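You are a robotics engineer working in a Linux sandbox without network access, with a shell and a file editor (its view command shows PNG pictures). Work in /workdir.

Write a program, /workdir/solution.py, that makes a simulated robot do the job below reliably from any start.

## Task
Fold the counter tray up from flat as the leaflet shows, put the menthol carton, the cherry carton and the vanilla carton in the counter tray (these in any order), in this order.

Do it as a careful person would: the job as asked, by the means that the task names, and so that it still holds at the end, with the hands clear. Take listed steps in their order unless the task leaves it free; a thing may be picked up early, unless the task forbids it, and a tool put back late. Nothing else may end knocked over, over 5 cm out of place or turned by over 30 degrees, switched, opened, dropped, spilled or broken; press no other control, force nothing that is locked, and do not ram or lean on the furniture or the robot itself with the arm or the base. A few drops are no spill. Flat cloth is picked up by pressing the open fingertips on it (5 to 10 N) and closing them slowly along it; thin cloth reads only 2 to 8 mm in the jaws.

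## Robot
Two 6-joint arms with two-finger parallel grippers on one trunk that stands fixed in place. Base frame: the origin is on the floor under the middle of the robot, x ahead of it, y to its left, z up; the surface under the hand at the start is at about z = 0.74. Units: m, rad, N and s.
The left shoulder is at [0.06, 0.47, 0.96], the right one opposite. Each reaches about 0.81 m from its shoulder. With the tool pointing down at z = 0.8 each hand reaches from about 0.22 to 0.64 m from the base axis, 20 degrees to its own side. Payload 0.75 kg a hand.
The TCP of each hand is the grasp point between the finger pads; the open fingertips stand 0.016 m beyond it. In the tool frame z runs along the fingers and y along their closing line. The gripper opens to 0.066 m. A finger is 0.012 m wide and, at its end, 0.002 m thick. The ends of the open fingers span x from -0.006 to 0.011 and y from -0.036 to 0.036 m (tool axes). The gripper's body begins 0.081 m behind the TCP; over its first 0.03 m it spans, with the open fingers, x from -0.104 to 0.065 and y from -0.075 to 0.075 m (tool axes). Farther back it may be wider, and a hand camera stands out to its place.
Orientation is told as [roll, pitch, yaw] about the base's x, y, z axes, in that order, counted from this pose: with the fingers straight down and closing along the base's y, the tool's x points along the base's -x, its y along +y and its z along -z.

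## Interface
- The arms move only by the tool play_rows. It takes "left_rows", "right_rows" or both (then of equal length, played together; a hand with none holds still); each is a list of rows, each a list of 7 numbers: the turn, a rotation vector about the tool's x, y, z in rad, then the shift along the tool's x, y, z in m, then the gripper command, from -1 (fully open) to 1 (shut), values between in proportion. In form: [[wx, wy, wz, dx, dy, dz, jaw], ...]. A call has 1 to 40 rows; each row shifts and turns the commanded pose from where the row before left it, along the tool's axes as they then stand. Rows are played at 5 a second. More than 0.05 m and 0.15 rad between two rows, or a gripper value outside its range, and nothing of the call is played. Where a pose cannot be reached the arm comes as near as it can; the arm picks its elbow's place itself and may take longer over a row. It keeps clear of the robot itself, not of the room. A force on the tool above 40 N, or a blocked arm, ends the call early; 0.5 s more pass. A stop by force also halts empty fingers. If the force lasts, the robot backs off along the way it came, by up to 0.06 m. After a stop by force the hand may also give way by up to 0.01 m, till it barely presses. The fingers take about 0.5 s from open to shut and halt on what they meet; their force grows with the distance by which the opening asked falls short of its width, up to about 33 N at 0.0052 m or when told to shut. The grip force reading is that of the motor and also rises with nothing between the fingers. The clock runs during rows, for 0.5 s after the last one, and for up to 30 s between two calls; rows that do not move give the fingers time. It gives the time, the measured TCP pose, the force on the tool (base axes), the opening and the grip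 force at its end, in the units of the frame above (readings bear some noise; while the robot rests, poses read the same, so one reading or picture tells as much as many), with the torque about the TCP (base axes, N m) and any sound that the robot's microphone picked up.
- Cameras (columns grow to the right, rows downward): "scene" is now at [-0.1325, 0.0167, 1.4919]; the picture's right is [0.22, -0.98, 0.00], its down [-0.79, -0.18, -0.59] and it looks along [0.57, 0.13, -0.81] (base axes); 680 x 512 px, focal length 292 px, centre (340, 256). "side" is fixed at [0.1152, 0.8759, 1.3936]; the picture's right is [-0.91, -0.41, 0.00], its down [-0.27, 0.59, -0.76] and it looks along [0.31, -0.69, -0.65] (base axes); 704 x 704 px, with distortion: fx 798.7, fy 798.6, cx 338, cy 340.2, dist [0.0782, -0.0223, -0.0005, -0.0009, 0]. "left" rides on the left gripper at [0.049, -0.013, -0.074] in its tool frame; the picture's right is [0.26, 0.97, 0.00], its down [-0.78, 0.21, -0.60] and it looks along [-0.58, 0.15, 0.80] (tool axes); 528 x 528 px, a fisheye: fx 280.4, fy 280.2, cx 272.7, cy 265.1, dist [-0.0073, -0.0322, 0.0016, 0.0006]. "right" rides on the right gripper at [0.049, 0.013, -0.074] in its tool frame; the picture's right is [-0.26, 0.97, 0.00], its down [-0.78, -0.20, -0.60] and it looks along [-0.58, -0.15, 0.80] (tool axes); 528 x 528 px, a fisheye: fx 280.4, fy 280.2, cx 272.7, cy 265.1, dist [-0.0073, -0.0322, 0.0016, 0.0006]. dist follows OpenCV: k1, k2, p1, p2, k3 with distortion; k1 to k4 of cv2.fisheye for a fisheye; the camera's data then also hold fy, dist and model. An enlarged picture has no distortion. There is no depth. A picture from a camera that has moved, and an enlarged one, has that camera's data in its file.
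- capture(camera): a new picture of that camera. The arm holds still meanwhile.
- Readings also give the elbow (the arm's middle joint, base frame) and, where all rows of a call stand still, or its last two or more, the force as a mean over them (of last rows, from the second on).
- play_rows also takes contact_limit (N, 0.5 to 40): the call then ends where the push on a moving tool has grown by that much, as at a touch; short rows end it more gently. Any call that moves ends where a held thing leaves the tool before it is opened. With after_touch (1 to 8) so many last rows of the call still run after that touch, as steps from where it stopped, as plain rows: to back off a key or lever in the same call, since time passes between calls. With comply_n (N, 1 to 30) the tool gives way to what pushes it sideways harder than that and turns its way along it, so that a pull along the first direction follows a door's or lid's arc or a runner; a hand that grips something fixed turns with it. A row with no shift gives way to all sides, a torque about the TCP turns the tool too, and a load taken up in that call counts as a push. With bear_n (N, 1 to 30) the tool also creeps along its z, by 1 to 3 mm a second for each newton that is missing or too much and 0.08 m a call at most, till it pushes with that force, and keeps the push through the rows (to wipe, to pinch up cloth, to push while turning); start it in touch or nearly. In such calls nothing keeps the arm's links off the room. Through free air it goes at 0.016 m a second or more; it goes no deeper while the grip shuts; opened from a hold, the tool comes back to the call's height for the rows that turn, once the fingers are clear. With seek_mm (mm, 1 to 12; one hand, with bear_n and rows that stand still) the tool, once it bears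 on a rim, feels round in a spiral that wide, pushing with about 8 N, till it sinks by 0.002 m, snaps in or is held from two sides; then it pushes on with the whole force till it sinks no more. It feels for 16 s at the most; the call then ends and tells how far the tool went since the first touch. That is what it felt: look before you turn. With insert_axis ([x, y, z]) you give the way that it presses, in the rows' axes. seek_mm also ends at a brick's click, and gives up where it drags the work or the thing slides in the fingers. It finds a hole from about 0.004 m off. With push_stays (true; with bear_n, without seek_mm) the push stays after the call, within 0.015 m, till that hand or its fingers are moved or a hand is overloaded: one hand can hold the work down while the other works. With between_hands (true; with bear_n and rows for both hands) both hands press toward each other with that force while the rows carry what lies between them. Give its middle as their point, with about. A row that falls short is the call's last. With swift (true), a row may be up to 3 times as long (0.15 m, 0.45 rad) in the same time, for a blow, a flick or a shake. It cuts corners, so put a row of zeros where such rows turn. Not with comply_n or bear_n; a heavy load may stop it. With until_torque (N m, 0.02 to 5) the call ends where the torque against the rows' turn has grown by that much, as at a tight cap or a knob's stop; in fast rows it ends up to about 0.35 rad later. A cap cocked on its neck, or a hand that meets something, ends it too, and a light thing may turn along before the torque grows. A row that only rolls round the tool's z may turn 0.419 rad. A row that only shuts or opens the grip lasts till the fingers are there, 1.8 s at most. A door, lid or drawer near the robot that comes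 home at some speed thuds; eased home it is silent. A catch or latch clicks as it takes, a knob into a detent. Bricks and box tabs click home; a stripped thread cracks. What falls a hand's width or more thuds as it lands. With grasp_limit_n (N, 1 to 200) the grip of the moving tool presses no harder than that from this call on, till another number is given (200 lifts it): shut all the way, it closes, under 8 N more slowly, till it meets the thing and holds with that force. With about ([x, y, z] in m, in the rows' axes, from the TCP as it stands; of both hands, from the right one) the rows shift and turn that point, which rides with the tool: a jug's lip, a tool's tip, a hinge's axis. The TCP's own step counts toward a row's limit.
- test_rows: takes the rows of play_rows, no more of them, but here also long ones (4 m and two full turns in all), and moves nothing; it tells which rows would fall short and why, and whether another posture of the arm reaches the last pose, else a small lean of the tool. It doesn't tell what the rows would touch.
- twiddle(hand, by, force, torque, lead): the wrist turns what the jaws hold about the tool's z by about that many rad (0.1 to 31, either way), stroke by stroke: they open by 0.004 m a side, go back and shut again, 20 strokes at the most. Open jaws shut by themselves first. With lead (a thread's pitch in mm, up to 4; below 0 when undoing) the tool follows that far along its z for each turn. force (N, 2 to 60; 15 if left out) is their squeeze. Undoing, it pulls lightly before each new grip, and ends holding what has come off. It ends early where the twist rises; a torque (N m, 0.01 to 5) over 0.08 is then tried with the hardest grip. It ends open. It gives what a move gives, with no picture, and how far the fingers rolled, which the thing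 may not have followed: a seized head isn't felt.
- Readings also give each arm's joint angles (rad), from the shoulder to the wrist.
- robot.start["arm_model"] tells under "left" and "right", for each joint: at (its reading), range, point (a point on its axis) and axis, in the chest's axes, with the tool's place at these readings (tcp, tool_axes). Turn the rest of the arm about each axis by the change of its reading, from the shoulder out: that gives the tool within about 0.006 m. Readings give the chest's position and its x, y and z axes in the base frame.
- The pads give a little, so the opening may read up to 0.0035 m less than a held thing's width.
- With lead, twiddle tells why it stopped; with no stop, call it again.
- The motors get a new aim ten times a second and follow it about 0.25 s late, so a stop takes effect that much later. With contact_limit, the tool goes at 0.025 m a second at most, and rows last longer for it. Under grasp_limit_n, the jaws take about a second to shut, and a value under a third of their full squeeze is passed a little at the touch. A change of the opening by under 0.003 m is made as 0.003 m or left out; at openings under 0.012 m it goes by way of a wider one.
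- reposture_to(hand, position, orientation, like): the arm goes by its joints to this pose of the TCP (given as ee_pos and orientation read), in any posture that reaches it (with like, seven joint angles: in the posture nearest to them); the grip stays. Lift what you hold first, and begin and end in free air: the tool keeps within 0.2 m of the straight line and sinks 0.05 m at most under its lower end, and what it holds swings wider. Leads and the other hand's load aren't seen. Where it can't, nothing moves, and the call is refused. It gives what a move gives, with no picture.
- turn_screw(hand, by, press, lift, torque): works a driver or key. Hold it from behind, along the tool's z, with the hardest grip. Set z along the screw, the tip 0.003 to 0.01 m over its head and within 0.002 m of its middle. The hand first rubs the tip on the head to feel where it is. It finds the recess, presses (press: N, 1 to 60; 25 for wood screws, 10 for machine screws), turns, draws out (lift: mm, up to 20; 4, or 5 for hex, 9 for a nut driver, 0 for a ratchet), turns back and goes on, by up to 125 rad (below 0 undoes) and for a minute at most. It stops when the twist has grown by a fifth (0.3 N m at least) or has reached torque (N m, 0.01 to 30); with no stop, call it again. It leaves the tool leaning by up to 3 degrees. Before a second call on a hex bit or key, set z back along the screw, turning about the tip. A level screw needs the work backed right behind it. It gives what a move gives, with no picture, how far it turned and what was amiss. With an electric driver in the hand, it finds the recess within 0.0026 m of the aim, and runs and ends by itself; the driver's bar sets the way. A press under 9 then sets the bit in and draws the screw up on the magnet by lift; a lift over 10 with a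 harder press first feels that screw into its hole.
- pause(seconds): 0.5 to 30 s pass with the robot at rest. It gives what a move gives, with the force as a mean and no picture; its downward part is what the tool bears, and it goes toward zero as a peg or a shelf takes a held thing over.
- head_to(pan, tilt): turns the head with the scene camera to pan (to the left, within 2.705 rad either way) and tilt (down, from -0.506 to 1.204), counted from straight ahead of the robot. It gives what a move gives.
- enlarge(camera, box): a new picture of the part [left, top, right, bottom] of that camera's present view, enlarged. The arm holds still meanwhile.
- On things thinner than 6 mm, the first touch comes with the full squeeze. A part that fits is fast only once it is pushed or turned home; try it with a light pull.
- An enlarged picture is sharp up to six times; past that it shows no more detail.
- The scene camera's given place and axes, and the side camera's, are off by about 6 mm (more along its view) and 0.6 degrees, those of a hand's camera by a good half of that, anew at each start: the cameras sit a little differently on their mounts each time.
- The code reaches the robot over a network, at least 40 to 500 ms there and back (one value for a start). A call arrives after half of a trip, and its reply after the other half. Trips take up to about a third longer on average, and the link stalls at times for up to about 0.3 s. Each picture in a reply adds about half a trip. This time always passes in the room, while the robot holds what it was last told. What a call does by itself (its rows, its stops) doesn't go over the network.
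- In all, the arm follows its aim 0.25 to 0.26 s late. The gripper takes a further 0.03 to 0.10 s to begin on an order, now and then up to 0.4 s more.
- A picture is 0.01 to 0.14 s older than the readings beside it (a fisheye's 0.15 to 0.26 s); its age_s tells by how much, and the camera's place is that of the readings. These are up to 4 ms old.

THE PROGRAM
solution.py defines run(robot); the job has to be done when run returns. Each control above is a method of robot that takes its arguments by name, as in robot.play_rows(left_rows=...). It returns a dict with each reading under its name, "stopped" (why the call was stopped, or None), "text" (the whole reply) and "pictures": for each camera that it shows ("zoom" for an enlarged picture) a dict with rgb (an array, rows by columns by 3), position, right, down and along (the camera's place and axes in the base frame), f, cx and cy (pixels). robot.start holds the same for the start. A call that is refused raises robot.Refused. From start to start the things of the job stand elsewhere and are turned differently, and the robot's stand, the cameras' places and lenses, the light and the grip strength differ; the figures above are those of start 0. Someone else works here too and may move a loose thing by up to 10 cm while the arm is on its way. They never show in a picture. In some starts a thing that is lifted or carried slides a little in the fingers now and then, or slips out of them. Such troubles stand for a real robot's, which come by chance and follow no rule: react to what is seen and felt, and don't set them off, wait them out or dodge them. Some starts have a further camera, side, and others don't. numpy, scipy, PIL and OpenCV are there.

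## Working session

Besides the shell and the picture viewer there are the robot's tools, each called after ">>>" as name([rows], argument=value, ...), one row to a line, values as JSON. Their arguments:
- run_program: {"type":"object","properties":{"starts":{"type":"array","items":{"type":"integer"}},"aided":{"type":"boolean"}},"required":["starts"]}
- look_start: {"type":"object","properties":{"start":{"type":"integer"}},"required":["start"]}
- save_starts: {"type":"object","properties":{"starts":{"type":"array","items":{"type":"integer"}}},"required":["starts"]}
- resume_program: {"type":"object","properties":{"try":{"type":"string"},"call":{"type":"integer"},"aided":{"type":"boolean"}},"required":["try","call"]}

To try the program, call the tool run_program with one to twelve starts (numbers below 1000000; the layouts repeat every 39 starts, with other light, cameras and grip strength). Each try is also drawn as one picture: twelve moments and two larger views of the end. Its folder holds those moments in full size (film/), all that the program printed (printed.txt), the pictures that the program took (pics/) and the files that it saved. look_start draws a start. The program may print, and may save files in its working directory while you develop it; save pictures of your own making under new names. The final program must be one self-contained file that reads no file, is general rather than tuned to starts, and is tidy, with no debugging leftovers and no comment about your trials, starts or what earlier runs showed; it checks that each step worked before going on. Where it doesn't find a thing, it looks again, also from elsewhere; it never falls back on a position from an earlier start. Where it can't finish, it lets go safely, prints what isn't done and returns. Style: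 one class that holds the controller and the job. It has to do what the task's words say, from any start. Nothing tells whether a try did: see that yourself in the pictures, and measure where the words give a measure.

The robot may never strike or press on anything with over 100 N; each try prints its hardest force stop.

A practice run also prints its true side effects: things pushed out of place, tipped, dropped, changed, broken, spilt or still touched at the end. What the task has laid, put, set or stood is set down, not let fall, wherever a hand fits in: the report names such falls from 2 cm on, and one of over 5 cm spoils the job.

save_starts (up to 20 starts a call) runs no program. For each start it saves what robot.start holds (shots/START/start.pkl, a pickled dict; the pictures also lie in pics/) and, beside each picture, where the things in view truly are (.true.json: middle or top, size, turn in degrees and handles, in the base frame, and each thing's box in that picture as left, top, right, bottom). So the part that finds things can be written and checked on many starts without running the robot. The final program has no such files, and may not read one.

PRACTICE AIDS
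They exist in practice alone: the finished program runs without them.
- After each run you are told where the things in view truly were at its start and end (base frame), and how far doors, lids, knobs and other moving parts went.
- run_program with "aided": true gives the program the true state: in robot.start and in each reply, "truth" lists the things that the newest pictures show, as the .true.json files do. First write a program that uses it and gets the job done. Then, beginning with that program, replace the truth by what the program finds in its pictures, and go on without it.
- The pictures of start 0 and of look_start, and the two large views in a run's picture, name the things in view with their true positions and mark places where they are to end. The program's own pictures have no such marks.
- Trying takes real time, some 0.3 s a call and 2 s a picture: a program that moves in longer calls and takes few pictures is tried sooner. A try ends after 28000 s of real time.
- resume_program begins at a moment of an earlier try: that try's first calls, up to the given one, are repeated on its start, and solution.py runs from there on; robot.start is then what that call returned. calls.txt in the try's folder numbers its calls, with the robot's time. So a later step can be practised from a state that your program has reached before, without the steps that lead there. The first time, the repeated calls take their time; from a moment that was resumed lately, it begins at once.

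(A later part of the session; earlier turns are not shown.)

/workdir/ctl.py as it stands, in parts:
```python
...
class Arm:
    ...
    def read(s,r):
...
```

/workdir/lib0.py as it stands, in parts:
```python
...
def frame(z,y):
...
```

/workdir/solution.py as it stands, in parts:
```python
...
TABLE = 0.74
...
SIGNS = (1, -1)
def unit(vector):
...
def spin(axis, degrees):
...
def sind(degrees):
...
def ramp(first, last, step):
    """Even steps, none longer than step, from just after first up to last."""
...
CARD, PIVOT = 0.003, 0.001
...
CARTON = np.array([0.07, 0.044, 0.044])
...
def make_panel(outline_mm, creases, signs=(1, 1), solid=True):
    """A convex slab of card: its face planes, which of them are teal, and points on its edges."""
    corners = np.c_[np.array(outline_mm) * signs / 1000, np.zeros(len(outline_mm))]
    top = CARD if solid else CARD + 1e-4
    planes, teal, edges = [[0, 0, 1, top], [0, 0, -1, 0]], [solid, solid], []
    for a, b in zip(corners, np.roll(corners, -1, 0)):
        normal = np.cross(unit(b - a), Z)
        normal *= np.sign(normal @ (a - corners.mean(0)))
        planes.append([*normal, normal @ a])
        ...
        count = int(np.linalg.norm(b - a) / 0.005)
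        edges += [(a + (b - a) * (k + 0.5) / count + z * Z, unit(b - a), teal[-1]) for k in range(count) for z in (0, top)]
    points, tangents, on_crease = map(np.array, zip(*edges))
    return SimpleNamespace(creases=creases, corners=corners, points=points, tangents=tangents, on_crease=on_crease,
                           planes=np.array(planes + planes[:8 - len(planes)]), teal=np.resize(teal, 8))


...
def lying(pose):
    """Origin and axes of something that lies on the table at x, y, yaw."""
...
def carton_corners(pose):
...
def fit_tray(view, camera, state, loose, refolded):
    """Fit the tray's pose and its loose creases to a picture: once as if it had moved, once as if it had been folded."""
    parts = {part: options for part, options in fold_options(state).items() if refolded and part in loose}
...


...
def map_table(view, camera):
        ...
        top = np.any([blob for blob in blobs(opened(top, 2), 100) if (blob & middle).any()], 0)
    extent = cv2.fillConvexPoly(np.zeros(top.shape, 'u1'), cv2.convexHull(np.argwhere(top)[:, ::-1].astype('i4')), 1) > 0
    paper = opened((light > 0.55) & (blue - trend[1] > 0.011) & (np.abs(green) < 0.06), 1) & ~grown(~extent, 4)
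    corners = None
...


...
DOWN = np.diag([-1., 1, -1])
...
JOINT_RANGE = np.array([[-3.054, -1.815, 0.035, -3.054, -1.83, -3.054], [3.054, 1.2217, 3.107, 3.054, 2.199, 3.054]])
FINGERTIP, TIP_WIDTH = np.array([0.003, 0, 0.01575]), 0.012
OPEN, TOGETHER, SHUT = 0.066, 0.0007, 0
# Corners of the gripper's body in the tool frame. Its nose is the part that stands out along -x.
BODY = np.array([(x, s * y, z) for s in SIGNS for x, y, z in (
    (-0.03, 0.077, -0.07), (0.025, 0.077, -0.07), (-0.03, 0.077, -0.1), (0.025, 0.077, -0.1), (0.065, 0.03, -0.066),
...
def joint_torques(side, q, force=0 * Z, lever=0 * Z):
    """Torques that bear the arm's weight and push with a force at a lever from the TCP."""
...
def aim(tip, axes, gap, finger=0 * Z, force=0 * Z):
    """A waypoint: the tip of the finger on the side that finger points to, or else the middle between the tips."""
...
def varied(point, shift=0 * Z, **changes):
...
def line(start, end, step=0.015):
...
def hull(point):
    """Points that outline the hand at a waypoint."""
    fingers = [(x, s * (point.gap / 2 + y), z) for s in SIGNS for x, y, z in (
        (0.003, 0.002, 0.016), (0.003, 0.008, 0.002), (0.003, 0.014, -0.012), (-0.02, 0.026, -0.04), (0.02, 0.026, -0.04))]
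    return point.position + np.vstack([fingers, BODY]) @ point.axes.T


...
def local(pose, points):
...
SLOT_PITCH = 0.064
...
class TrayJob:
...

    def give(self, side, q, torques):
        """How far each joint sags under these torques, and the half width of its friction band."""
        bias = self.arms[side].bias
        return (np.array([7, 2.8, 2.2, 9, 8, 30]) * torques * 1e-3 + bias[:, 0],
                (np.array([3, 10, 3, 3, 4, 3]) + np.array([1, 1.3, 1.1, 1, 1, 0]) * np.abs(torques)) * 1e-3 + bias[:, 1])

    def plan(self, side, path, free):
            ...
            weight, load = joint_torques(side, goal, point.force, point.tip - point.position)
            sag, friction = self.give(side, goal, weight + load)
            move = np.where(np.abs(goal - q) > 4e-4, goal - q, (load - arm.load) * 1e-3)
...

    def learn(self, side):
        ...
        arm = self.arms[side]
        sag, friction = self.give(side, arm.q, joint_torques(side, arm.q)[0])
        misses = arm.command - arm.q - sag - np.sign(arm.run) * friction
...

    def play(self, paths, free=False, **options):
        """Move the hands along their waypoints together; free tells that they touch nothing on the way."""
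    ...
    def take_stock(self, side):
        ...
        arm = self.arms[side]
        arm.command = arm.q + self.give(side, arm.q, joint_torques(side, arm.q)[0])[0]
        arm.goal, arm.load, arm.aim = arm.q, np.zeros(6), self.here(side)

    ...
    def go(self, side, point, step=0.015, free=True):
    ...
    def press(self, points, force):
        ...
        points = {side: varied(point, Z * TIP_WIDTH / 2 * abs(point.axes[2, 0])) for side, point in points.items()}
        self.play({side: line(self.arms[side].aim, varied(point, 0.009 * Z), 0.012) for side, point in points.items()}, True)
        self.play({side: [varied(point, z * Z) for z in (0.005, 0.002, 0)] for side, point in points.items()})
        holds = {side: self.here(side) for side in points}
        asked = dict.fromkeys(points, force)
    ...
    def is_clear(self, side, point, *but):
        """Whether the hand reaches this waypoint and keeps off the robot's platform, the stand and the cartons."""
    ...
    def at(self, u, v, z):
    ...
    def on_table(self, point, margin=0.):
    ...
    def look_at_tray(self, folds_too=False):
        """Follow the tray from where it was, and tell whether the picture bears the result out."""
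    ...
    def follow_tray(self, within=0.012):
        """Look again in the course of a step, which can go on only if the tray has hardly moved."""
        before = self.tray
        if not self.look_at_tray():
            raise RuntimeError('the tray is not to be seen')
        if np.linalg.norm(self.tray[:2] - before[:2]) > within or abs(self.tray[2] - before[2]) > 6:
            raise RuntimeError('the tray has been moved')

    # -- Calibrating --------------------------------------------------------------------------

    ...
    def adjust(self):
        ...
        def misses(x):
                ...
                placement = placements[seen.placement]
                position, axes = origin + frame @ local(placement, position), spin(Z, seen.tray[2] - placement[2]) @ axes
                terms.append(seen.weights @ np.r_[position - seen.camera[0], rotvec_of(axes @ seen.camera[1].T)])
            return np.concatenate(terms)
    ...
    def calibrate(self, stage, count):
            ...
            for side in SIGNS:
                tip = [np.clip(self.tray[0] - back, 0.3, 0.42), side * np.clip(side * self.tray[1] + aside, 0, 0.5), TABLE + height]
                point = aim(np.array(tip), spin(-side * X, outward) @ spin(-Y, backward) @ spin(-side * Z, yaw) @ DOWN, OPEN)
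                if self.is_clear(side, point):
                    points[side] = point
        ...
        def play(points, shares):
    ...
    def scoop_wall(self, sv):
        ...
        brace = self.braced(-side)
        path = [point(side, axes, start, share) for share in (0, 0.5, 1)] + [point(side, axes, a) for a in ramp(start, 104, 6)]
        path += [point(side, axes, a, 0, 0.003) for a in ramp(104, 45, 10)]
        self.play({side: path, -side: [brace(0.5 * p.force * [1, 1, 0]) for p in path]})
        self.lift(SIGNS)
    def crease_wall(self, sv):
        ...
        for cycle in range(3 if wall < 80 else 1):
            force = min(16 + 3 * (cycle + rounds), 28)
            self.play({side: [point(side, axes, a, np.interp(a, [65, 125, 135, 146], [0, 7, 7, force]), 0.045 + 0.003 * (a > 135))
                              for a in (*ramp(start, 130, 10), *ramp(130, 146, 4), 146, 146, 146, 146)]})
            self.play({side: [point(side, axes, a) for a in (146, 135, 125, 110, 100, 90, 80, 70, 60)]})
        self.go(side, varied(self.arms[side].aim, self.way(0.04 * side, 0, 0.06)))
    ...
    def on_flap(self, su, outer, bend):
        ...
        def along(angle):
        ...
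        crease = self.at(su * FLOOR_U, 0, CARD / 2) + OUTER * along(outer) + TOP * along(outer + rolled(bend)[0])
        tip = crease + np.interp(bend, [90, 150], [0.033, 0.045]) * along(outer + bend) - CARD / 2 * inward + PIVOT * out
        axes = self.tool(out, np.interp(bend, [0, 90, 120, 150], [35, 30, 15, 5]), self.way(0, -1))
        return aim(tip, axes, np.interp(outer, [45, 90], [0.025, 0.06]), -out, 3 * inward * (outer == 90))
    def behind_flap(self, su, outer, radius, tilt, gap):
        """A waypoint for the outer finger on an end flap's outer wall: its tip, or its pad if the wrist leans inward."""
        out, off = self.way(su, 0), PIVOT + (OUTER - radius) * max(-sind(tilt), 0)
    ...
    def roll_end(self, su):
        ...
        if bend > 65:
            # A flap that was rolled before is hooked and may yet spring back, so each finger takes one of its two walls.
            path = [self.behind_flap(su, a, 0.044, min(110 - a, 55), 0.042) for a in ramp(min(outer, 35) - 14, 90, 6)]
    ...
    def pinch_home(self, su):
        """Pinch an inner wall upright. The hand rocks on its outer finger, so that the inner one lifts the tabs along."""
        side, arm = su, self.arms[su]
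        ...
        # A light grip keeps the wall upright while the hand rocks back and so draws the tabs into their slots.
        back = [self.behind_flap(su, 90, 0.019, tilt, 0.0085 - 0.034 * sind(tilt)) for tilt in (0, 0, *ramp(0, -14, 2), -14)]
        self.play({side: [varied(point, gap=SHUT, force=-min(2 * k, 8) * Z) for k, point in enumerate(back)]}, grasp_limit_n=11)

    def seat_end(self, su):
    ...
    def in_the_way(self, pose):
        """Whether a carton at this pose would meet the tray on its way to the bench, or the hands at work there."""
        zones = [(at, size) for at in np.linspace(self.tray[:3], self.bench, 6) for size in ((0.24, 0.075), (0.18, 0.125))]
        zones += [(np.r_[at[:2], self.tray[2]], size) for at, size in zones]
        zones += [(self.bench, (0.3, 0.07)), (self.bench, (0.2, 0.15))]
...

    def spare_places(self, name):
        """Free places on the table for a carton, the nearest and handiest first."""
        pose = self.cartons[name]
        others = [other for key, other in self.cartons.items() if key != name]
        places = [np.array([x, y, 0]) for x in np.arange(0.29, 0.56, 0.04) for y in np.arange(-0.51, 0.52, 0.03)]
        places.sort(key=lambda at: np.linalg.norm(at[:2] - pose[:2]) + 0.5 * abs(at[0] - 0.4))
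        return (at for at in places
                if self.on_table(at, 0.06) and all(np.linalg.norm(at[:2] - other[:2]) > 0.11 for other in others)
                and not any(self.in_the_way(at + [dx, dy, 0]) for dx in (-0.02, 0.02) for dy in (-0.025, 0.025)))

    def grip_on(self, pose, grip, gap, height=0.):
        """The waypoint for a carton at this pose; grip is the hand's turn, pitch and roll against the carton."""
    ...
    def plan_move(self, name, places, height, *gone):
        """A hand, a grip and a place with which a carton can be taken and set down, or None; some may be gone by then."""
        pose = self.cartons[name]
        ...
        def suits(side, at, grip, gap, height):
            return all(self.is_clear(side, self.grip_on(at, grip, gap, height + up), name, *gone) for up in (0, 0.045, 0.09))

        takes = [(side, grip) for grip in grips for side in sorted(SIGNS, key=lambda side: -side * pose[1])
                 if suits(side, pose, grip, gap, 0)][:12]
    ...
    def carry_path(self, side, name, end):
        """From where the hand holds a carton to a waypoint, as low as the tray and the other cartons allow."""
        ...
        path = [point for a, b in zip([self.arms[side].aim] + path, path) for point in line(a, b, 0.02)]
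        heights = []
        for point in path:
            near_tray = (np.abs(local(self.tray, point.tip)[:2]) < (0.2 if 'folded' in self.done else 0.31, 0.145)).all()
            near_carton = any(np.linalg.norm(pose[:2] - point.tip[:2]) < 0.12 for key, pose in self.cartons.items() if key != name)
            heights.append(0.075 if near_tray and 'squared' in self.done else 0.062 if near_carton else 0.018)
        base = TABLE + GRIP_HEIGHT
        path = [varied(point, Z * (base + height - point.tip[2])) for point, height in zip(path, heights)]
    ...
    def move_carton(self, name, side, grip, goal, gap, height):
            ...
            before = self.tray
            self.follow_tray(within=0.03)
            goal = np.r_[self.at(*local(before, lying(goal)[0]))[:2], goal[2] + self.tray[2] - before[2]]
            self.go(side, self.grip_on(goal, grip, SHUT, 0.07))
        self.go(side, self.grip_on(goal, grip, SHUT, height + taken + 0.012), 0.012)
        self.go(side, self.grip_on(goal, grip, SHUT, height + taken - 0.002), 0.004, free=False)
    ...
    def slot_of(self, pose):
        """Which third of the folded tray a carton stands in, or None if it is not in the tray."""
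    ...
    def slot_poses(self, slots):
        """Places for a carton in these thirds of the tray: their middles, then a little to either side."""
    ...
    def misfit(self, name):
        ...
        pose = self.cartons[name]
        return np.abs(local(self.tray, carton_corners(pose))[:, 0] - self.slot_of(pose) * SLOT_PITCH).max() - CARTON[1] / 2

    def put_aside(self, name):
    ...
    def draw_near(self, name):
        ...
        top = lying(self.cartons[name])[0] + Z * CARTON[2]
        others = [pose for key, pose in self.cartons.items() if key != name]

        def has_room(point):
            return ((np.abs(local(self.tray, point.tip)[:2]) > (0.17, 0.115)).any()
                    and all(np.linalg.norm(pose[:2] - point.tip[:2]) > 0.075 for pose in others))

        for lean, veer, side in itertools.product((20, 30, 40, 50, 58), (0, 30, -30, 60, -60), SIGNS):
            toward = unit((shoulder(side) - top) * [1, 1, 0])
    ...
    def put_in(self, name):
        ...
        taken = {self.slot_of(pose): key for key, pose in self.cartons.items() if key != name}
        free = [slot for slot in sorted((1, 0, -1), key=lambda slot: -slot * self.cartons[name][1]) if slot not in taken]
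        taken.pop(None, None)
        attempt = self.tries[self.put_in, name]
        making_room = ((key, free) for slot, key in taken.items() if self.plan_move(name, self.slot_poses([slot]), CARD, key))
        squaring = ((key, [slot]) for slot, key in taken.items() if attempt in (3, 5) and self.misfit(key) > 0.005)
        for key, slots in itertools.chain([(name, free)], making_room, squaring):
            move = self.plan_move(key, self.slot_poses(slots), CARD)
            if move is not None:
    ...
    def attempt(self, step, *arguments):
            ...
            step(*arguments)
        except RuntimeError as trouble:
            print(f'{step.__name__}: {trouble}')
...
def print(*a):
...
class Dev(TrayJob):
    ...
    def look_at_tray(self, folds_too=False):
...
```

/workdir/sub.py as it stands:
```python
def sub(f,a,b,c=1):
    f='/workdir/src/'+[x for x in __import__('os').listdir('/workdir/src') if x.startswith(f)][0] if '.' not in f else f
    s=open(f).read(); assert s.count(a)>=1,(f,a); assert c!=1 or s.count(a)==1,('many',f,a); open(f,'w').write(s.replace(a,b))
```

```bash
cd /workdir && python3 - <<'E'
from sub import sub
sub('a_', """        edges += [(a + (b - a) * (k + 0.5) / count + z * Z, unit(b - a), teal[-1]) for k in range(count) for z in (0, top)]
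""", """        edges += [(a + (b - a) * (k + 0.5) / count + z * Z, unit(b - a), teal[-1])
                  for k in range(count) for z in (0, top)]
""")
sub('b_', "to a picture: once as if it had moved, once as if it had been folded.", "to a picture, both as if it had moved and as if it had been folded.")
sub('b_', """    extent = cv2.fillConvexPoly(np.zeros(top.shape, 'u1'), cv2.convexHull(np.argwhere(top)[:, ::-1].astype('i4')), 1) > 0
""", """    outline = cv2.convexHull(np.argwhere(top)[:, ::-1].astype('i4'))
    extent = cv2.fillConvexPoly(np.zeros(top.shape, 'u1'), outline, 1) > 0
""")
sub('c_', """    fingers = [(x, s * (point.gap / 2 + y), z) for s in SIGNS for x, y, z in (
        (0.003, 0.002, 0.016), (0.003, 0.008, 0.002), (0.003, 0.014, -0.012), (-0.02, 0.026, -0.04), (0.02, 0.026, -0.04))]
""", """    fingers = [(x, s * (point.gap / 2 + y), z) for s in SIGNS for x, y, z in FINGER]
""")
sub('c_', """# Corners of the gripper's body in the tool frame. Its nose is the part that stands out along -x.
""", """# Corners of a finger and of the gripper's body in the tool frame. The nose is the part that stands out along -x.
FINGER = (0.003, 0.002, 0.016), (0.003, 0.008, 0.002), (0.003, 0.014, -0.012), (-0.02, 0.026, -0.04), (0.02, 0.026, -0.04)
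""".replace("(0.003, 0.014, -0.012), ", "(0.003, 0.014, -0.012),\n          ").replace("FINGER = (0.003", "FINGER = ((0.003").replace("(0.02, 0.026, -0.04)\n", "(0.02, 0.026, -0.04))\n"))
sub('d_', """        bias = self.arms[side].bias
        return (np.array([7, 2.8, 2.2, 9, 8, 30]) * torques * 1e-3 + bias[:, 0],
                (np.array([3, 10, 3, 3, 4, 3]) + np.array([1, 1.3, 1.1, 1, 1, 0]) * np.abs(torques)) * 1e-3 + bias[:, 1])
""", """        bias = self.arms[side].bias
        return COMPLIANCE * torques + bias[:, 0], FRICTION + LOAD_FRICTION * np.abs(torques) + bias[:, 1]
""")
sub('d_', "def give(self, side, q, torques):", "def give(self, side, torques):")
sub('d_', "self.give(side, goal, weight + load)", "self.give(side, weight + load)")
sub('d_', "sag, friction = self.give(side, arm.q, joint_torques(side, arm.q)[0])", "sag, friction = self.give(side, joint_torques(side, arm.q)[0])")
sub('d_', "arm.command = arm.q + self.give(side, arm.q, joint_torques(side, arm.q)[0])[0]", "arm.command = arm.q + self.give(side, joint_torques(side, arm.q)[0])[0]")
sub('c_', """FINGERTIP, TIP_WIDTH =""", """# How soft each joint is, in rad per N m, and how far its friction holds it off its aim, in rad and in rad per N m.
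COMPLIANCE = np.array([7, 2.8, 2.2, 9, 8, 30]) * 1e-3
FRICTION, LOAD_FRICTION = np.array([[3, 10, 3, 3, 4, 3], [1, 1.3, 1.1, 1, 1, 0]]) * 1e-3
FINGERTIP, TIP_WIDTH =""")
sub('d_', """        self.play({side: line(self.arms[side].aim, varied(point, 0.009 * Z), 0.012) for side, point in points.items()}, True)
""", """        self.play({side: line(self.arms[side].aim, varied(point, 0.009 * Z), 0.012) for side, point in points.items()},
                  free=True)
""")
sub('e_', """                position, axes = origin + frame @ local(placement, position), spin(Z, seen.tray[2] - placement[2]) @ axes
""", """                position = origin + frame @ local(placement, position)
                axes = spin(Z, seen.tray[2] - placement[2]) @ axes
""")
sub('e_', """                tip = [np.clip(self.tray[0] - back, 0.3, 0.42), side * np.clip(side * self.tray[1] + aside, 0, 0.5), TABLE + height]
                point = aim(np.array(tip), spin(-side * X, outward) @ spin(-Y, backward) @ spin(-side * Z, yaw) @ DOWN, OPEN)
""", """                x, y = np.clip([self.tray[0] - back, side * self.tray[1] + aside], [0.3, 0], [0.42, 0.5])
                axes = spin(-side * X, outward) @ spin(-Y, backward) @ spin(-side * Z, yaw) @ DOWN
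                point = aim(np.array([x, side * y, TABLE + height]), axes, OPEN)
""")
sub('f_', """        path = [point(side, axes, start, share) for share in (0, 0.5, 1)] + [point(side, axes, a) for a in ramp(start, 104, 6)]
""", """        path = [point(side, axes, start, share) for share in (0, 0.5, 1)]
        path += [point(side, axes, a) for a in ramp(start, 104, 6)]
""")
sub('f_', """            force = min(16 + 3 * (cycle + rounds), 28)
            self.play({side: [point(side, axes, a, np.interp(a, [65, 125, 135, 146], [0, 7, 7, force]), 0.045 + 0.003 * (a > 135))
                              for a in (*ramp(start, 130, 10), *ramp(130, 146, 4), 146, 146, 146, 146)]})
""", """            angles = (*ramp(start, 130, 10), *ramp(130, 146, 4), 146, 146, 146, 146)
            forces = np.interp(angles, [65, 125, 135, 146], [0, 7, 7, min(16 + 3 * (cycle + rounds), 28)])
            self.play({side: [point(side, axes, a, force, 0.045 + 0.003 * (a > 135)) for a, force in zip(angles, forces)]})
""".replace("self.play({side: [point(side, axes, a, force, 0.045 + 0.003 * (a > 135)) for a, force in zip(angles, forces)]})", "self.play({side: [point(side, axes, a, f, 0.045 + 0.003 * (a > 135)) for a, f in zip(angles, forces)]})"))
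sub('f_', """        tip = crease + np.interp(bend, [90, 150], [0.033, 0.045]) * along(outer + bend) - CARD / 2 * inward + PIVOT * out
""", """        radius = np.interp(bend, [90, 150], [0.033, 0.045])
        tip = crease + radius * along(outer + bend) - CARD / 2 * inward + PIVOT * out
""")
sub('f_', "on an end flap's outer wall: its tip, or its pad if the wrist leans inward.", "on an end flap's outer wall: its tip, or its pad if the wrist leans in.")
sub('f_', "# A flap that was rolled before is hooked and may yet spring back, so each finger takes one of its two walls.", "# A flap that was rolled before is hooked and may yet spring back, so each finger takes one of its walls.")
sub('f_', "The hand rocks on its outer finger, so that the inner one lifts the tabs along.", "The hand rocks on its outer finger, so the inner one lifts the tabs along.")
sub('f_', """        back = [self.behind_flap(su, 90, 0.019, tilt, 0.0085 - 0.034 * sind(tilt)) for tilt in (0, 0, *ramp(0, -14, 2), -14)]
        self.play({side: [varied(point, gap=SHUT, force=-min(2 * k, 8) * Z) for k, point in enumerate(back)]}, grasp_limit_n=11)
""", """        back = [varied(self.behind_flap(su, 90, 0.019, tilt, 0.0085 - 0.034 * sind(tilt)), force=-min(2 * k, 8) * Z)
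                for k, tilt in enumerate((0, 0, *ramp(0, -14, 2), -14))]
        self.play({side: [varied(point, gap=SHUT) for point in back]}, grasp_limit_n=11)
""")
sub('g_', """        zones = [(at, size) for at in np.linspace(self.tray[:3], self.bench, 6) for size in ((0.24, 0.075), (0.18, 0.125))]
""", """        zones = list(itertools.product(np.linspace(self.tray[:3], self.bench, 6), ((0.24, 0.075), (0.18, 0.125))))
""")
sub('g_', "can be taken and set down, or None; some may be gone by then.", "can be moved once those named are gone, or None.")
sub('g_', """            return all(self.is_clear(side, self.grip_on(at, grip, gap, height + up), name, *gone) for up in (0, 0.045, 0.09))
""", """            return all(self.is_clear(side, self.grip_on(at, grip, gap, height + up), name, *gone)
                       for up in (0, 0.045, 0.09))
""")
sub('g_', """        heights = []
        for point in path:
            near_tray = (np.abs(local(self.tray, point.tip)[:2]) < (0.2 if 'folded' in self.done else 0.31, 0.145)).all()
            near_carton = any(np.linalg.norm(pose[:2] - point.tip[:2]) < 0.12 for key, pose in self.cartons.items() if key != name)
            heights.append(0.075 if near_tray and 'squared' in self.done else 0.062 if near_carton else 0.018)
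""", """        heights, zone = [], (0.2 if 'folded' in self.done else 0.31, 0.145)
        for point in path:
            near_tray = 'squared' in self.done and (np.abs(local(self.tray, point.tip)[:2]) < zone).all()
            heights.append(0.075 if near_tray else 0.062 if self.to_other_cartons(name, point.tip) < 0.12 else 0.018)
""")
sub('g_', """    def spare_places(self, name):
        \"\"\"Free places on the table for a carton, the nearest and handiest first.\"\"\"
        pose = self.cartons[name]
        others = [other for key, other in self.cartons.items() if key != name]
""", """    def to_other_cartons(self, name, point):
        return min((np.linalg.norm(pose[:2] - point[:2]) for key, pose in self.cartons.items() if key != name), default=1)

    def spare_places(self, name):
        \"\"\"Free places on the table for a carton, the nearest and handiest first.\"\"\"
        pose = self.cartons[name]
""".replace("        return min((np.linalg.norm(pose[:2] - point[:2]) for key, pose in self.cartons.items() if key != name), default=1)", "        others = [pose for key, pose in self.cartons.items() if key != name]\n        return min((np.linalg.norm(pose[:2] - point[:2]) for pose in others), default=np.inf)"))
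sub('g_', """        return (at for at in places
                if self.on_table(at, 0.06) and all(np.linalg.norm(at[:2] - other[:2]) > 0.11 for other in others)
""", """        return (at for at in places if self.on_table(at, 0.06) and self.to_other_cartons(name, at) > 0.11
""")
sub('g_', """        others = [pose for key, pose in self.cartons.items() if key != name]

        def has_room(point):
            return ((np.abs(local(self.tray, point.tip)[:2]) > (0.17, 0.115)).any()
                    and all(np.linalg.norm(pose[:2] - point.tip[:2]) > 0.075 for pose in others))
""", """
        def has_room(point):
            return ((np.abs(local(self.tray, point.tip)[:2]) > (0.17, 0.115)).any()
                    and self.to_other_cartons(name, point.tip) > 0.075)
""")
sub('g_', """        return np.abs(local(self.tray, carton_corners(pose))[:, 0] - self.slot_of(pose) * SLOT_PITCH).max() - CARTON[1] / 2
""", """        along = local(self.tray, carton_corners(pose))[:, 0] - self.slot_of(pose) * SLOT_PITCH
        return np.abs(along).max() - CARTON[1] / 2
""")
sub('g_', """        free = [slot for slot in sorted((1, 0, -1), key=lambda slot: -slot * self.cartons[name][1]) if slot not in taken]
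        taken.pop(None, None)
        attempt = self.tries[self.put_in, name]
        making_room = ((key, free) for slot, key in taken.items() if self.plan_move(name, self.slot_poses([slot]), CARD, key))
""", """        taken.pop(None, None)
        free = sorted({1, 0, -1} - set(taken), key=lambda slot: -slot * self.cartons[name][1])
        attempt = self.tries[self.put_in, name]
        making_room = ((key, free) for slot, key in taken.items()
                       if self.plan_move(name, self.slot_poses([slot]), CARD, key))
""")
sub('g_', """            self.follow_tray(within=0.03)
            goal = np.r_[self.at(*local(before, lying(goal)[0]))[:2], goal[2] + self.tray[2] - before[2]]
            self.go(side, self.grip_on(goal, grip, SHUT, 0.07))
""", """            self.look_at_tray()
            goal = np.r_[self.at(*local(before, lying(goal)[0]))[:2], goal[2] + self.tray[2] - before[2]]
            if np.linalg.norm(self.tray[:2] - before[:2]) > 0.03 and not floor:
                goal, height = seen, 0  # the tray has been moved meanwhile, so the carton goes back for now
            self.play({side: self.carry_path(side, name, self.grip_on(goal, grip, SHUT, height))}, free=True)
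""")
sub('g_', """        except RuntimeError as trouble:""", """        except (RuntimeError, ValueError, cv2.error) as trouble:""")
E
cat src/*.py | awk 'length>120{print length": "NR": "$0}'; python3 mk2.py -f; python3 -m pyflakes solution.py 2>&1 | head; python3 -m pycodestyle --max-line-length=120 solution.py 2>&1 | head; sed -n '/^FINGER =/,+1p' solution.py; tail -c 300 solution.py; grep -n -B2 -A1 '# -- Looking\|# -- Bringing\|# -- The cartons' solution.py
```

```text
python3.13: No module named pyflakes
python3.13: No module named pycodestyle
FINGER = ((0.003, 0.002, 0.016), (0.003, 0.008, 0.002), (0.003, 0.014, -0.012),
          (-0.02, 0.026, -0.04), (0.02, 0.026, -0.04))
sing = [f'putting in the {name} carton' for name in CARTON_COLOURS
                   if name not in self.cartons or self.slot_of(self.cartons[name]) is None]
        print('Not done:', ', '.join(['folding the tray'] * ('folded' not in self.done) + missing))
def run(robot):
    TrayJob(robot).run()
810-        return np.max([np.abs(beside) - np.linalg.norm(ends[1] - ends[0]) / 2, 0.4 * above - behind, above - 0.27], 0)
811-
812:    # -- Looking ------------------------------------------------------------------------------
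813-
--
983-        self.done.add(stage)
984-
985:    # -- Bringing the tray to where both hands can work on it -----------------------------------
986-
--
1410-            self.heard = ''
1411-
1412:    # -- The cartons ----------------------------------------------------------------------------
1413-
```

```bash
cd /workdir && printf '\n\ndef run(robot):\n    TrayJob(robot).run()\n' > src/h_main.py && python3 mk2.py -f && cat > chk.py <<'E'
import ast,builtins,symtable,re
s=open('solution.py').read(); t=ast.parse(s)
names=[n.name for n in ast.walk(t) if isinstance(n,(ast.FunctionDef,ast.ClassDef))]+[n.id for st in t.body if isinstance(st,ast.Assign) for n in ast.walk(st) if isinstance(n,ast.Name) and isinstance(n.ctx,ast.Store)]
print('unused',[n for n in set(names) if len(re.findall(r'\b'+n+r'\b',s))<2])
G={}; exec(compile(s,'s','exec'),G)
def walk(tb):
    for sy in tb.get_symbols():
        if sy.is_global() and sy.is_referenced() and sy.get_name() not in G and not hasattr(builtins,sy.get_name()): print('undefined',tb.get_name(),sy.get_name())
    for c in tb.get_children(): walk(c)
walk(symtable.symtable(s,'s','exec'))
for f in ast.walk(t):
    if isinstance(f,ast.FunctionDef):
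        st={n.id for n in ast.walk(f) if isinstance(n,ast.Name) and isinstance(n.ctx,ast.Store)}|{a.arg for a in f.args.args}; ld={n.id for n in ast.walk(f) if isinstance(n,ast.Name) and isinstance(n.ctx,ast.Load)}
        if st-ld-{'_','self'}: print('unused local',f.name,st-ld)
print('attrs',{a for a in re.findall(r'self\.(\w+)\(',s) if not hasattr(G['TrayJob'],a)}, len(s.split('\n')))
E
python3 chk.py; python3 mk2.py
```

```text
unused ['__init__']
undefined top sv
undefined top su
undefined top name
undefined top u
undefined top k
undefined top crease
undefined top panel
undefined top s
undefined top x
undefined top y
undefined top z
attrs set() 1692
```

>>> run_program(starts=[18,22,23,28,29,34,35,36,37,3,46,54], aided=true)

```text
start 18: the program ran to its end; ended at 1105 s after 541 calls; force stops 0; side effects: none; picture: runs/106_start18/film.png
truly, at the start (base frame, m): counter tray middle [0.44, 0.015, 0.741], turned -99.0 degrees; menthol carton middle [0.444, 0.349, 0.762], turned 77.0 degrees; counter tray inside top [0.444, 0.015, 0.743], turned -99.0 degrees; cherry carton middle [0.642, -0.195, 0.762], turned -173.0 degrees; vanilla carton middle [0.404, -0.429, 0.762], turned 106.0 degrees; counter tray left front ear middle [0.376, 0.166, 0.741], turned to 0.0 degrees (shut 90.0, open 0.0); counter tray front wall middle [0.353, 0.029, 0.741], turned to 0.0 degrees (shut 90.0, open 0.0); counter tray left outer wall middle [0.462, 0.156, 0.741], turned to 0.0 degrees (shut 90.0, open 0.0); counter tray left wall top middle [0.467, 0.186, 0.741], turned to 0.0 degrees (shut 90.0, open 0.0); counter tray left inner wall middle [0.471, 0.215, 0.741], turned to 0.0 degrees (shut 90.0, open 0.0); counter tray right front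 ear middle [0.333, -0.109, 0.741], turned to 0.0 degrees (shut 90.0, open 0.0); counter tray left back ear middle [0.547, 0.14, 0.741], turned to 0.0 degrees (shut 90.0, open 0.0); counter tray back wall middle [0.527, 0.002, 0.741], turned to 0.0 degrees (shut 90.0, open 0.0); counter tray right outer wall middle [0.418, -0.126, 0.741], turned to 0.0 degrees (shut 90.0, open 0.0); counter tray right wall top middle [0.414, -0.155, 0.741], turned to 0.0 degrees (shut 90.0, open 0.0); counter tray right inner wall middle [0.409, -0.184, 0.741], turned to 0.0 degrees (shut 90.0, open 0.0)
truly, at the end (base frame, m): counter tray middle [0.389, -0.019, 0.741], turned -90.0 degrees; menthol carton middle [0.391, 0.05, 0.765], turned 0.0 degrees; counter tray inside top [0.393, -0.019, 0.743], turned -90.0 degrees; cherry carton middle [0.391, -0.083, 0.765], turned 180.0 degrees; vanilla carton middle [0.393, -0.02, 0.765], turned 2.0 degrees; counter tray right wall top middle [0.389, -0.132, 0.795], turned to 90.1 degrees (shut 90.0, open 0.0); counter tray right outer wall middle [0.389, -0.135, 0.768], turned to 89.5 degrees (shut 90.0, open 0.0); counter tray right front ear middle [0.355, -0.132, 0.767], turned to 89.5 degrees (shut 90.0, open 0.0); counter tray right inner wall middle [0.389, -0.128, 0.768], turned to 89.1 degrees (shut 90.0, open 0.0); counter tray right back ear middle [0.424, -0.131, 0.767], turned to 89.5 degrees (shut 90.0, open 0.0); counter tray left wall top middle [0.388, 0.094, 0.795], turned to 89.8 degrees (shut 90.0, open 0.0); counter tray left outer wall middle [0.388, 0.097, 0.768], turned to 89.5 degrees (shut 90.0, open 0.0); counter tray left front ear middle [0.354, 0.094, 0.767], turned to 89.5 degrees (shut 90.0, open 0.0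); counter tray left inner wall middle [0.388, 0.09, 0.768], turned to 89.4 degrees (shut 90.0, open 0.0); counter tray left back ear middle [0.423, 0.094, 0.767], turned to 89.5 degrees (shut 90.0, open 0.0)
truly, parts that move: counter tray left front ear turns from 90 (shut) to 0 (open) degrees: 0 at the start, -57.5 to 159.7 on the way, 89.5 at the end; counter tray front wall turns from 90 (shut) to 0 (open) degrees: 0 at the start, -0.1 to 154.7 on the way, 89.4 at the end; counter tray left outer wall turns from 90 (shut) to 0 (open) degrees: 0 at the start, -0.1 to 90.5 on the way, 89.5 at the end; counter tray left wall top turns from 90 (shut) to 0 (open) degrees: 0 at the start, 0 to 99.4 on the way, 89.8 at the end; counter tray left inner wall turns from 90 (shut) to 0 (open) degrees: 0 at the start, 0 to 109.8 on the way, 89.4 at the end; counter tray right front ear turns from 90 (shut) to 0 (open) degrees: 0 at the start, -57.5 to 158.3 on the way, 89.5 at the end; counter tray left back ear turns from 90 (shut) to 0 (open) degrees: 0 at the start, -44.9 to 169.1 on the way, 89.5 at the end; counter tray back wall turns from 90 (shut) to 0 (open) degrees: 0 at the start, 0 to 151.5 on the way, 89.4 at the end

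start 22: the program ran to its end; ended at 1121 s after 547 calls; force stops 0; side effects: none; picture: runs/106_start22/film.png
truly, at the start (base frame, m): counter tray middle [0.437, -0.113, 0.741], turned -62.0 degrees; menthol carton middle [0.304, 0.281, 0.762], turned -51.0 degrees; counter tray inside top [0.44, -0.111, 0.743], turned -62.0 degrees; cherry carton middle [0.314, -0.33, 0.762], turned -163.0 degrees; vanilla carton middle [0.577, -0.4, 0.762], turned -28.0 degrees; counter tray left inner wall middle [0.342, 0.065, 0.741], turned to 0.0 degrees (shut 90.0, open 0.0); counter tray left wall top middle [0.355, 0.039, 0.741], turned to 0.0 degrees (shut 90.0, open 0.0); counter tray left outer wall middle [0.369, 0.013, 0.741], turned to 0.0 degrees (shut 90.0, open 0.0); counter tray left back ear middle [0.447, 0.051, 0.741], turned to 0.0 degrees (shut 90.0, open 0.0); counter tray left front ear middle [0.294, -0.031, 0.741], turned to 0.0 degrees (shut 90.0, open 0.0); counter tray right front ear middle [0.426, -0.277, 0.741], turned to 0.0 degrees (shut 90.0, open 0.0); counter tray front wall middle [0.359, -0.155, 0.741], turned to 0.0 degrees (shut 90.0, open 0.0); counter tray right outer wall middle [0.504, -0.239, 0.741], turned to 0.0 degrees (shut 90.0, open 0.0); counter tray right wall top middle [0.518, -0.265, 0.741], turned to 0.0 degrees (shut 90.0, open 0.0); counter tray right inner wall middle [0.531, -0.291, 0.741], turned to 0.0 degrees (shut 90.0, open 0.0); counter tray back wall middle [0.514, -0.072, 0.741], turned to 0.0 degrees (shut 90.0, open 0.0)
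truly, at the end (base frame, m): counter tray middle [0.395, -0.014, 0.741], turned -89.0 degrees; menthol carton middle [0.391, 0.051, 0.765], turned -178.0 degrees; counter tray inside top [0.399, -0.014, 0.743], turned -89.0 degrees; cherry carton middle [0.397, -0.081, 0.765], turned -179.0 degrees; vanilla carton middle [0.397, -0.015, 0.765], turned -179.0 degrees; counter tray right wall top middle [0.398, -0.126, 0.794], turned to 91.5 degrees (shut 90.0, open 0.0); counter tray right outer wall middle [0.398, -0.13, 0.768], turned to 89.5 degrees (shut 90.0, open 0.0); counter tray right front ear middle [0.363, -0.127, 0.767], turned to 89.5 degrees (shut 90.0, open 0.0); counter tray right inner wall middle [0.398, -0.123, 0.768], turned to 87.8 degrees (shut 90.0, open 0.0); counter tray right back ear middle [0.433, -0.126, 0.767], turned to 89.5 degrees (shut 90.0, open 0.0); counter tray left wall top middle [0.393, 0.099, 0.795], turned to 90.4 degrees (shut 90.0, open 0.0); counter tray left outer wall middle [0.393, 0.102, 0.768], turned to 89.5 degrees (shut 90.0, open 0.0); counter tray left front ear middle [0.358, 0.098, 0.767], turned to 89.5 degrees (shut 90.0, open 0.0); counter tray left inner wall middle [0.393, 0.095, 0.768], turned to 88.9 degrees (shut 90.0, open 0.0); counter tray left back ear middle [0.427, 0.1, 0.767], turned to 89.5 degrees (shut 90.0, open 0.0)
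truly, parts that move: counter tray left inner wall turns from 90 (shut) to 0 (open) degrees: 0 at the start, -0.3 to 112.2 on the way, 88.9 at the end; counter tray left wall top turns from 90 (shut) to 0 (open) degrees: 0 at the start, -0.7 to 99.4 on the way, 90.4 at the end; counter tray left outer wall turns from 90 (shut) to 0 (open) degrees: 0 at the start, -2.3 to 90.5 on the way, 89.5 at the end; counter tray left back ear turns from 90 (shut) to 0 (open) degrees: 0 at the start, -43.7 to 167.8 on the way, 89.5 at the end; counter tray left front ear turns from 90 (shut) to 0 (open) degrees: 0 at the start, -56.3 to 162.5 on the way, 89.5 at the end; counter tray right front ear turns from 90 (shut) to 0 (open) degrees: 0 at the start, -56.3 to 163.8 on the way, 89.5 at the end; counter tray front wall turns from 90 (shut) to 0 (open) degrees: 0 at the start, 0 to 154.3 on the way, 89.4 at the end; counter tray right outer wall turns from 90 (shut) to 0 (open) degrees: 0 at the start, -1.2 to 90.5 on the way, 89.5 at the end

start 23: the program ran to its end; ended at 1011 s after 548 calls; force stops 0; side effects: none; picture: runs/106_start23/film.png
truly, at the start (base frame, m): counter tray middle [0.388, -0.103, 0.741], turned 104.0 degrees; menthol carton middle [0.58, 0.22, 0.762], turned -27.0 degrees; counter tray inside top [0.384, -0.104, 0.743], turned 104.0 degrees; cherry carton middle [0.647, -0.31, 0.762], turned 152.0 degrees; vanilla carton middle [0.361, -0.373, 0.762], turned 98.0 degrees; counter tray right wall top middle [0.346, 0.064, 0.741], turned to 0.0 degrees (shut 90.0, open 0.0); counter tray right inner wall middle [0.339, 0.093, 0.741], turned to 0.0 degrees (shut 90.0, open 0.0); counter tray right outer wall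 middle [0.353, 0.036, 0.741], turned to 0.0 degrees (shut 90.0, open 0.0); counter tray right front ear middle [0.438, 0.054, 0.741], turned to 0.0 degrees (shut 90.0, open 0.0); counter tray left inner wall middle [0.437, -0.298, 0.741], turned to 0.0 degrees (shut 90.0, open 0.0); counter tray left back ear middle [0.337, -0.259, 0.741], turned to 0.0 degrees (shut 90.0, open 0.0); counter tray right back ear middle [0.27, 0.012, 0.741], turned to 0.0 degrees (shut 90.0, open 0.0); counter tray left wall top middle [0.43, -0.27, 0.741], turned to 0.0 degrees (shut 90.0, open 0.0); counter tray left outer wall middle [0.422, -0.241, 0.741], turned to 0.0 degrees (shut 90.0, open 0.0); counter tray left front ear middle [0.506, -0.217, 0.741], turned to 0.0 degrees (shut 90.0, open 0.0); counter tray front wall middle [0.473, -0.081, 0.741], turned to 0.0 degrees (shut 90.0, open 0.0)
truly, at the end (base frame, m): counter tray middle [0.401, -0.006, 0.741], turned 91.0 degrees; menthol carton middle [0.4, 0.06, 0.765], turned 1.0 degrees; counter tray inside top [0.397, -0.006, 0.743], turned 91.0 degrees; cherry carton middle [0.398, -0.071, 0.765], turned -180.0 degrees; vanilla carton middle [0.402, -0.008, 0.765], turned 2.0 degrees; counter tray left wall top middle [0.403, -0.119, 0.794], turned to 90.9 degrees (shut 90.0, open 0.0); counter tray right wall top middle [0.4, 0.106, 0.794], turned to 91.2 degrees (shut 90.0, open 0.0); counter tray left outer wall middle [0.403, -0.122, 0.768], turned to 89.5 degrees (shut 90.0, open 0.0); counter tray left back ear middle [0.368, -0.119, 0.767], turned to 89.5 degrees (shut 90.0, open 0.0); counter tray left inner wall middle [0.403, -0.115, 0.768], turned to 88.3 degrees (shut 90.0, open 0.0); counter tray left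 front ear middle [0.438, -0.118, 0.767], turned to 89.5 degrees (shut 90.0, open 0.0); counter tray right outer wall middle [0.4, 0.11, 0.768], turned to 89.5 degrees (shut 90.0, open 0.0); counter tray right back ear middle [0.365, 0.106, 0.767], turned to 89.5 degrees (shut 90.0, open 0.0); counter tray right inner wall middle [0.4, 0.103, 0.768], turned to 88.0 degrees (shut 90.0, open 0.0); counter tray right front ear middle [0.434, 0.107, 0.767], turned to 89.5 degrees (shut 90.0, open 0.0)
truly, parts that move: counter tray right wall top turns from 90 (shut) to 0 (open) degrees: 0 at the start, -0.6 to 99.2 on the way, 91.2 at the end; counter tray right inner wall turns from 90 (shut) to 0 (open) degrees: 0 at the start, -0.3 to 112.1 on the way, 88 at the end; counter tray right outer wall turns from 90 (shut) to 0 (open) degrees: 0 at the start, -0.9 to 90.5 on the way, 89.5 at the end; counter tray right front ear turns from 90 (shut) to 0 (open) degrees: 0 at the start, -38 to 167.3 on the way, 89.5 at the end; counter tray left inner wall turns from 90 (shut) to 0 (open) degrees: 0 at the start, -0.1 to 111.2 on the way, 88.3 at the end; counter tray left back ear turns from 90 (shut) to 0 (open) degrees: 0 at the start, -56.7 to 165.6 on the way, 89.5 at the end; counter tray right back ear turns from 90 (shut) to 0 (open) degrees: 0 at the start, -56.7 to 163 on the way, 89.5 at the end; counter tray left wall top turns from 90 (shut) to 0 (open) degrees: 0 at the start, 0 to 99.6 on the way, 90.9 at the end

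start 28: the program ran to its end; ended at 1184 s after 569 calls; force stops 0; side effects: none; picture: runs/106_start28/film.png
truly, at the start (base frame, m): counter tray middle [0.432, 0.044, 0.741], turned -63.0 degrees; menthol carton middle [0.621, 0.286, 0.762], turned -35.0 degrees; counter tray inside top [0.436, 0.046, 0.743], turned -63.0 degrees; cherry carton middle [0.304, -0.276, 0.762], turned 2.0 degrees; vanilla carton middle [0.451, -0.239, 0.762], turned 151.0 degrees; counter tray right front ear middle [0.418, -0.12, 0.741], turned to 0.0 degrees (shut 90.0, open 0.0); counter tray right inner wall middle [0.523, -0.136, 0.741], turned to 0.0 degrees (shut 90.0, open 0.0); counter tray left front ear middle [0.292, 0.13, 0.741], turned to 0.0 degrees (shut 90.0, open 0.0); counter tray left outer wall middle [0.368, 0.171, 0.741], turned to 0.0 degrees (shut 90.0, open 0.0); counter tray left wall top middle [0.354, 0.198, 0.741], turned to 0.0 degrees (shut 90.0, open 0.0); counter tray right wall top middle [0.51, -0.11, 0.741], turned to 0.0 degrees (shut 90.0, open 0.0); counter tray left inner wall middle [0.341, 0.224, 0.741], turned to 0.0 degrees (shut 90.0, open 0.0); counter tray right outer wall middle [0.497, -0.083, 0.741], turned to 0.0 degrees (shut 90.0, open 0.0); counter tray left back ear middle [0.447, 0.208, 0.741], turned to 0.0 degrees (shut 90.0, open 0.0); counter tray front wall middle [0.353, 0.004, 0.741], turned to 0.0 degrees (shut 90.0, open 0.0); counter tray back wall middle [0.511, 0.084, 0.741], turned to 0.0 degrees (shut 90.0, open 0.0)
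truly, at the end (base frame, m): counter tray middle [0.396, -0.003, 0.741], turned -91.0 degrees; menthol carton middle [0.402, 0.061, 0.765], turned 178.0 degrees; counter tray inside top [0.4, -0.003, 0.743], turned -91.0 degrees; cherry carton middle [0.398, -0.068, 0.765], turned 178.0 degrees; vanilla carton middle [0.399, -0.005, 0.765], turned -1.0 degrees; counter tray left wall top middle [0.399, 0.11, 0.794], turned to 91.5 degrees (shut 90.0, open 0.0); counter tray right wall top middle [0.393, -0.116, 0.794], turned to 91.2 degrees (shut 90.0, open 0.0); counter tray left outer wall middle [0.399, 0.113, 0.768], turned to 89.5 degrees (shut 90.0, open 0.0); counter tray left front ear middle [0.365, 0.11, 0.767], turned to 89.5 degrees (shut 90.0, open 0.0); counter tray right outer wall middle [0.393, -0.119, 0.768], turned to 89.5 degrees (shut 90.0, open 0.0); counter tray right front ear middle [0.359, -0.115, 0.767], turned to 89.5 degrees (shut 90.0, open 0.0); counter tray left inner wall middle [0.399, 0.106, 0.768], turned to 87.7 degrees (shut 90.0, open 0.0); counter tray right inner wall middle [0.393, -0.112, 0.768], turned to 88.1 degrees (shut 90.0, open 0.0); counter tray left back ear middle [0.434, 0.109, 0.767], turned to 89.5 degrees (shut 90.0, open 0.0); counter tray right back ear middle [0.428, -0.117, 0.767], turned to 89.5 degrees (shut 90.0, open 0.0)
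truly, parts that move: counter tray right front ear turns from 90 (shut) to 0 (open) degrees: 0 at the start, -54.3 to 160.1 on the way, 89.5 at the end; counter tray right inner wall turns from 90 (shut) to 0 (open) degrees: 0 at the start, 0 to 111.4 on the way, 88.1 at the end; counter tray left front ear turns from 90 (shut) to 0 (open) degrees: 0 at the start, -54.3 to 158.2 on the way, 89.5 at the end; counter tray left outer wall turns from 90 (shut) to 0 (open) degrees: 0 at the start, -0.1 to 90.5 on the way, 89.5 at the end; counter tray left wall top turns from 90 (shut) to 0 (open) degrees: 0 at the start, -0.5 to 99.3 on the way, 91.5 at the end; counter tray right wall top turns from 90 (shut) to 0 (open) degrees: 0 at the start, 0 to 99.6 on the way, 91.2 at the end; counter tray left inner wall turns from 90 (shut) to 0 (open) degrees: 0 at the start, -0.3 to 111.7 on the way, 87.7 at the end; counter tray right outer wall turns from 90 (shut) to 0 (open) degrees: 0 at the start, -2.5 to 90.5 on the way, 89.5 at the end

start 29: the program ran to its end; ended at 1152 s after 564 calls; force stops 0; side effects: none; picture: runs/106_start29/film.png
truly, at the start (base frame, m): counter tray middle [0.372, 0.0, 0.741], turned 77.0 degrees; menthol carton middle [0.413, 0.395, 0.762], turned 30.0 degrees; counter tray inside top [0.369, 0.001, 0.743], turned 77.0 degrees; cherry carton middle [0.514, -0.253, 0.762], turned -61.0 degrees; vanilla carton middle [0.424, -0.241, 0.762], turned -179.0 degrees; counter tray right wall top middle [0.41, 0.168, 0.741], turned to 0.0 degrees (shut 90.0, open 0.0); counter tray right inner wall middle [0.417, 0.197, 0.741], turned to 0.0 degrees (shut 90.0, open 0.0); counter tray right outer wall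 middle [0.404, 0.139, 0.741], turned to 0.0 degrees (shut 90.0, open 0.0); counter tray right back ear middle [0.318, 0.155, 0.741], turned to 0.0 degrees (shut 90.0, open 0.0); counter tray right front ear middle [0.488, 0.117, 0.741], turned to 0.0 degrees (shut 90.0, open 0.0); counter tray left inner wall middle [0.328, -0.197, 0.741], turned to 0.0 degrees (shut 90.0, open 0.0); counter tray left wall top middle [0.335, -0.168, 0.741], turned to 0.0 degrees (shut 90.0, open 0.0); counter tray left front ear middle [0.426, -0.155, 0.741], turned to 0.0 degrees (shut 90.0, open 0.0); counter tray left outer wall middle [0.341, -0.139, 0.741], turned to 0.0 degrees (shut 90.0, open 0.0); counter tray back wall middle [0.286, 0.019, 0.741], turned to 0.0 degrees (shut 90.0, open 0.0); counter tray front wall middle [0.458, -0.02, 0.741], turned to 0.0 degrees (shut 90.0, open 0.0)
truly, at the end (base frame, m): counter tray middle [0.398, -0.002, 0.741], turned 86.0 degrees; menthol carton middle [0.404, 0.063, 0.765], turned -4.0 degrees; counter tray inside top [0.394, -0.001, 0.743], turned 86.0 degrees; cherry carton middle [0.395, -0.065, 0.765], turned 177.0 degrees; vanilla carton middle [0.4, -0.001, 0.765], turned 176.0 degrees; counter tray left wall top middle [0.39, -0.114, 0.794], turned to 91.7 degrees (shut 90.0, open 0.0); counter tray right wall top middle [0.405, 0.111, 0.794], turned to 91.9 degrees (shut 90.0, open 0.0); counter tray left outer wall middle [0.39, -0.118, 0.768], turned to 89.5 degrees (shut 90.0, open 0.0); counter tray left back ear middle [0.356, -0.112, 0.767], turned to 89.5 degrees (shut 90.0, open 0.0); counter tray left front ear middle [0.425, -0.116, 0.767], turned to 89.5 degrees (shut 90.0, open 0.0); counter tray left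 inner wall middle [0.391, -0.11, 0.768], turned to 87.5 degrees (shut 90.0, open 0.0); counter tray right back ear middle [0.37, 0.113, 0.767], turned to 89.5 degrees (shut 90.0, open 0.0); counter tray right outer wall middle [0.405, 0.114, 0.768], turned to 89.5 degrees (shut 90.0, open 0.0); counter tray right inner wall middle [0.405, 0.107, 0.768], turned to 87.3 degrees (shut 90.0, open 0.0); counter tray right front ear middle [0.439, 0.108, 0.767], turned to 89.5 degrees (shut 90.0, open 0.0)
truly, parts that move: counter tray right wall top turns from 90 (shut) to 0 (open) degrees: 0 at the start, 0 to 99.4 on the way, 91.9 at the end; counter tray right inner wall turns from 90 (shut) to 0 (open) degrees: 0 at the start, -0.1 to 109.2 on the way, 87.3 at the end; counter tray right outer wall turns from 90 (shut) to 0 (open) degrees: 0 at the start, -0.1 to 90.5 on the way, 89.5 at the end; counter tray right back ear turns from 90 (shut) to 0 (open) degrees: 0 at the start, -60 to 160.1 on the way, 89.5 at the end; counter tray right front ear turns from 90 (shut) to 0 (open) degrees: 0 at the start, -51.7 to 168.9 on the way, 89.5 at the end; counter tray left inner wall turns from 90 (shut) to 0 (open) degrees: 0 at the start, 0 to 109.9 on the way, 87.5 at the end; counter tray left wall top turns from 90 (shut) to 0 (open) degrees: 0 at the start, 0 to 99.5 on the way, 91.7 at the end; counter tray left front ear turns from 90 (shut) to 0 (open) degrees: 0 at the start, -51.7 to 168.2 on the way, 89.5 at the end

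start 34: the program ran to its end; ended at 1063 s after 551 calls; force stops 0; side effects: none; picture: runs/106_start34/film.png
truly, at the start (base frame, m): counter tray middle [0.351, -0.113, 0.741], turned -100.0 degrees; menthol carton middle [0.455, 0.332, 0.762], turned -129.0 degrees; counter tray inside top [0.355, -0.113, 0.743], turned -100.0 degrees; cherry carton middle [0.526, -0.27, 0.762], turned 90.0 degrees; vanilla carton middle [0.606, -0.238, 0.762], turned -133.0 degrees; counter tray left inner wall middle [0.384, 0.086, 0.741], turned to 0.0 degrees (shut 90.0, open 0.0); counter tray left wall top middle [0.379, 0.057, 0.741], turned to 0.0 degrees (shut 90.0, open 0.0); counter tray left outer wall middle [0.374, 0.028, 0.741], turned to 0.0 degrees (shut 90.0, open 0.0); counter tray left front ear middle [0.288, 0.039, 0.741], turned to 0.0 degrees (shut 90.0, open 0.0); counter tray left back ear middle [0.46, 0.011, 0.741], turned to 0.0 degrees (shut 90.0, open 0.0); counter tray front wall middle [0.264, -0.098, 0.741], turned to 0.0 degrees (shut 90.0, open 0.0); counter tray right outer wall middle [0.327, -0.253, 0.741], turned to 0.0 degrees (shut 90.0, open 0.0); counter tray right wall top middle [0.322, -0.283, 0.741], turned to 0.0 degrees (shut 90.0, open 0.0); counter tray right back ear middle [0.413, -0.265, 0.741], turned to 0.0 degrees (shut 90.0, open 0.0); counter tray back wall middle [0.438, -0.127, 0.741], turned to 0.0 degrees (shut 90.0, open 0.0); counter tray right inner wall middle [0.317, -0.312, 0.741], turned to 0.0 degrees (shut 90.0, open 0.0)
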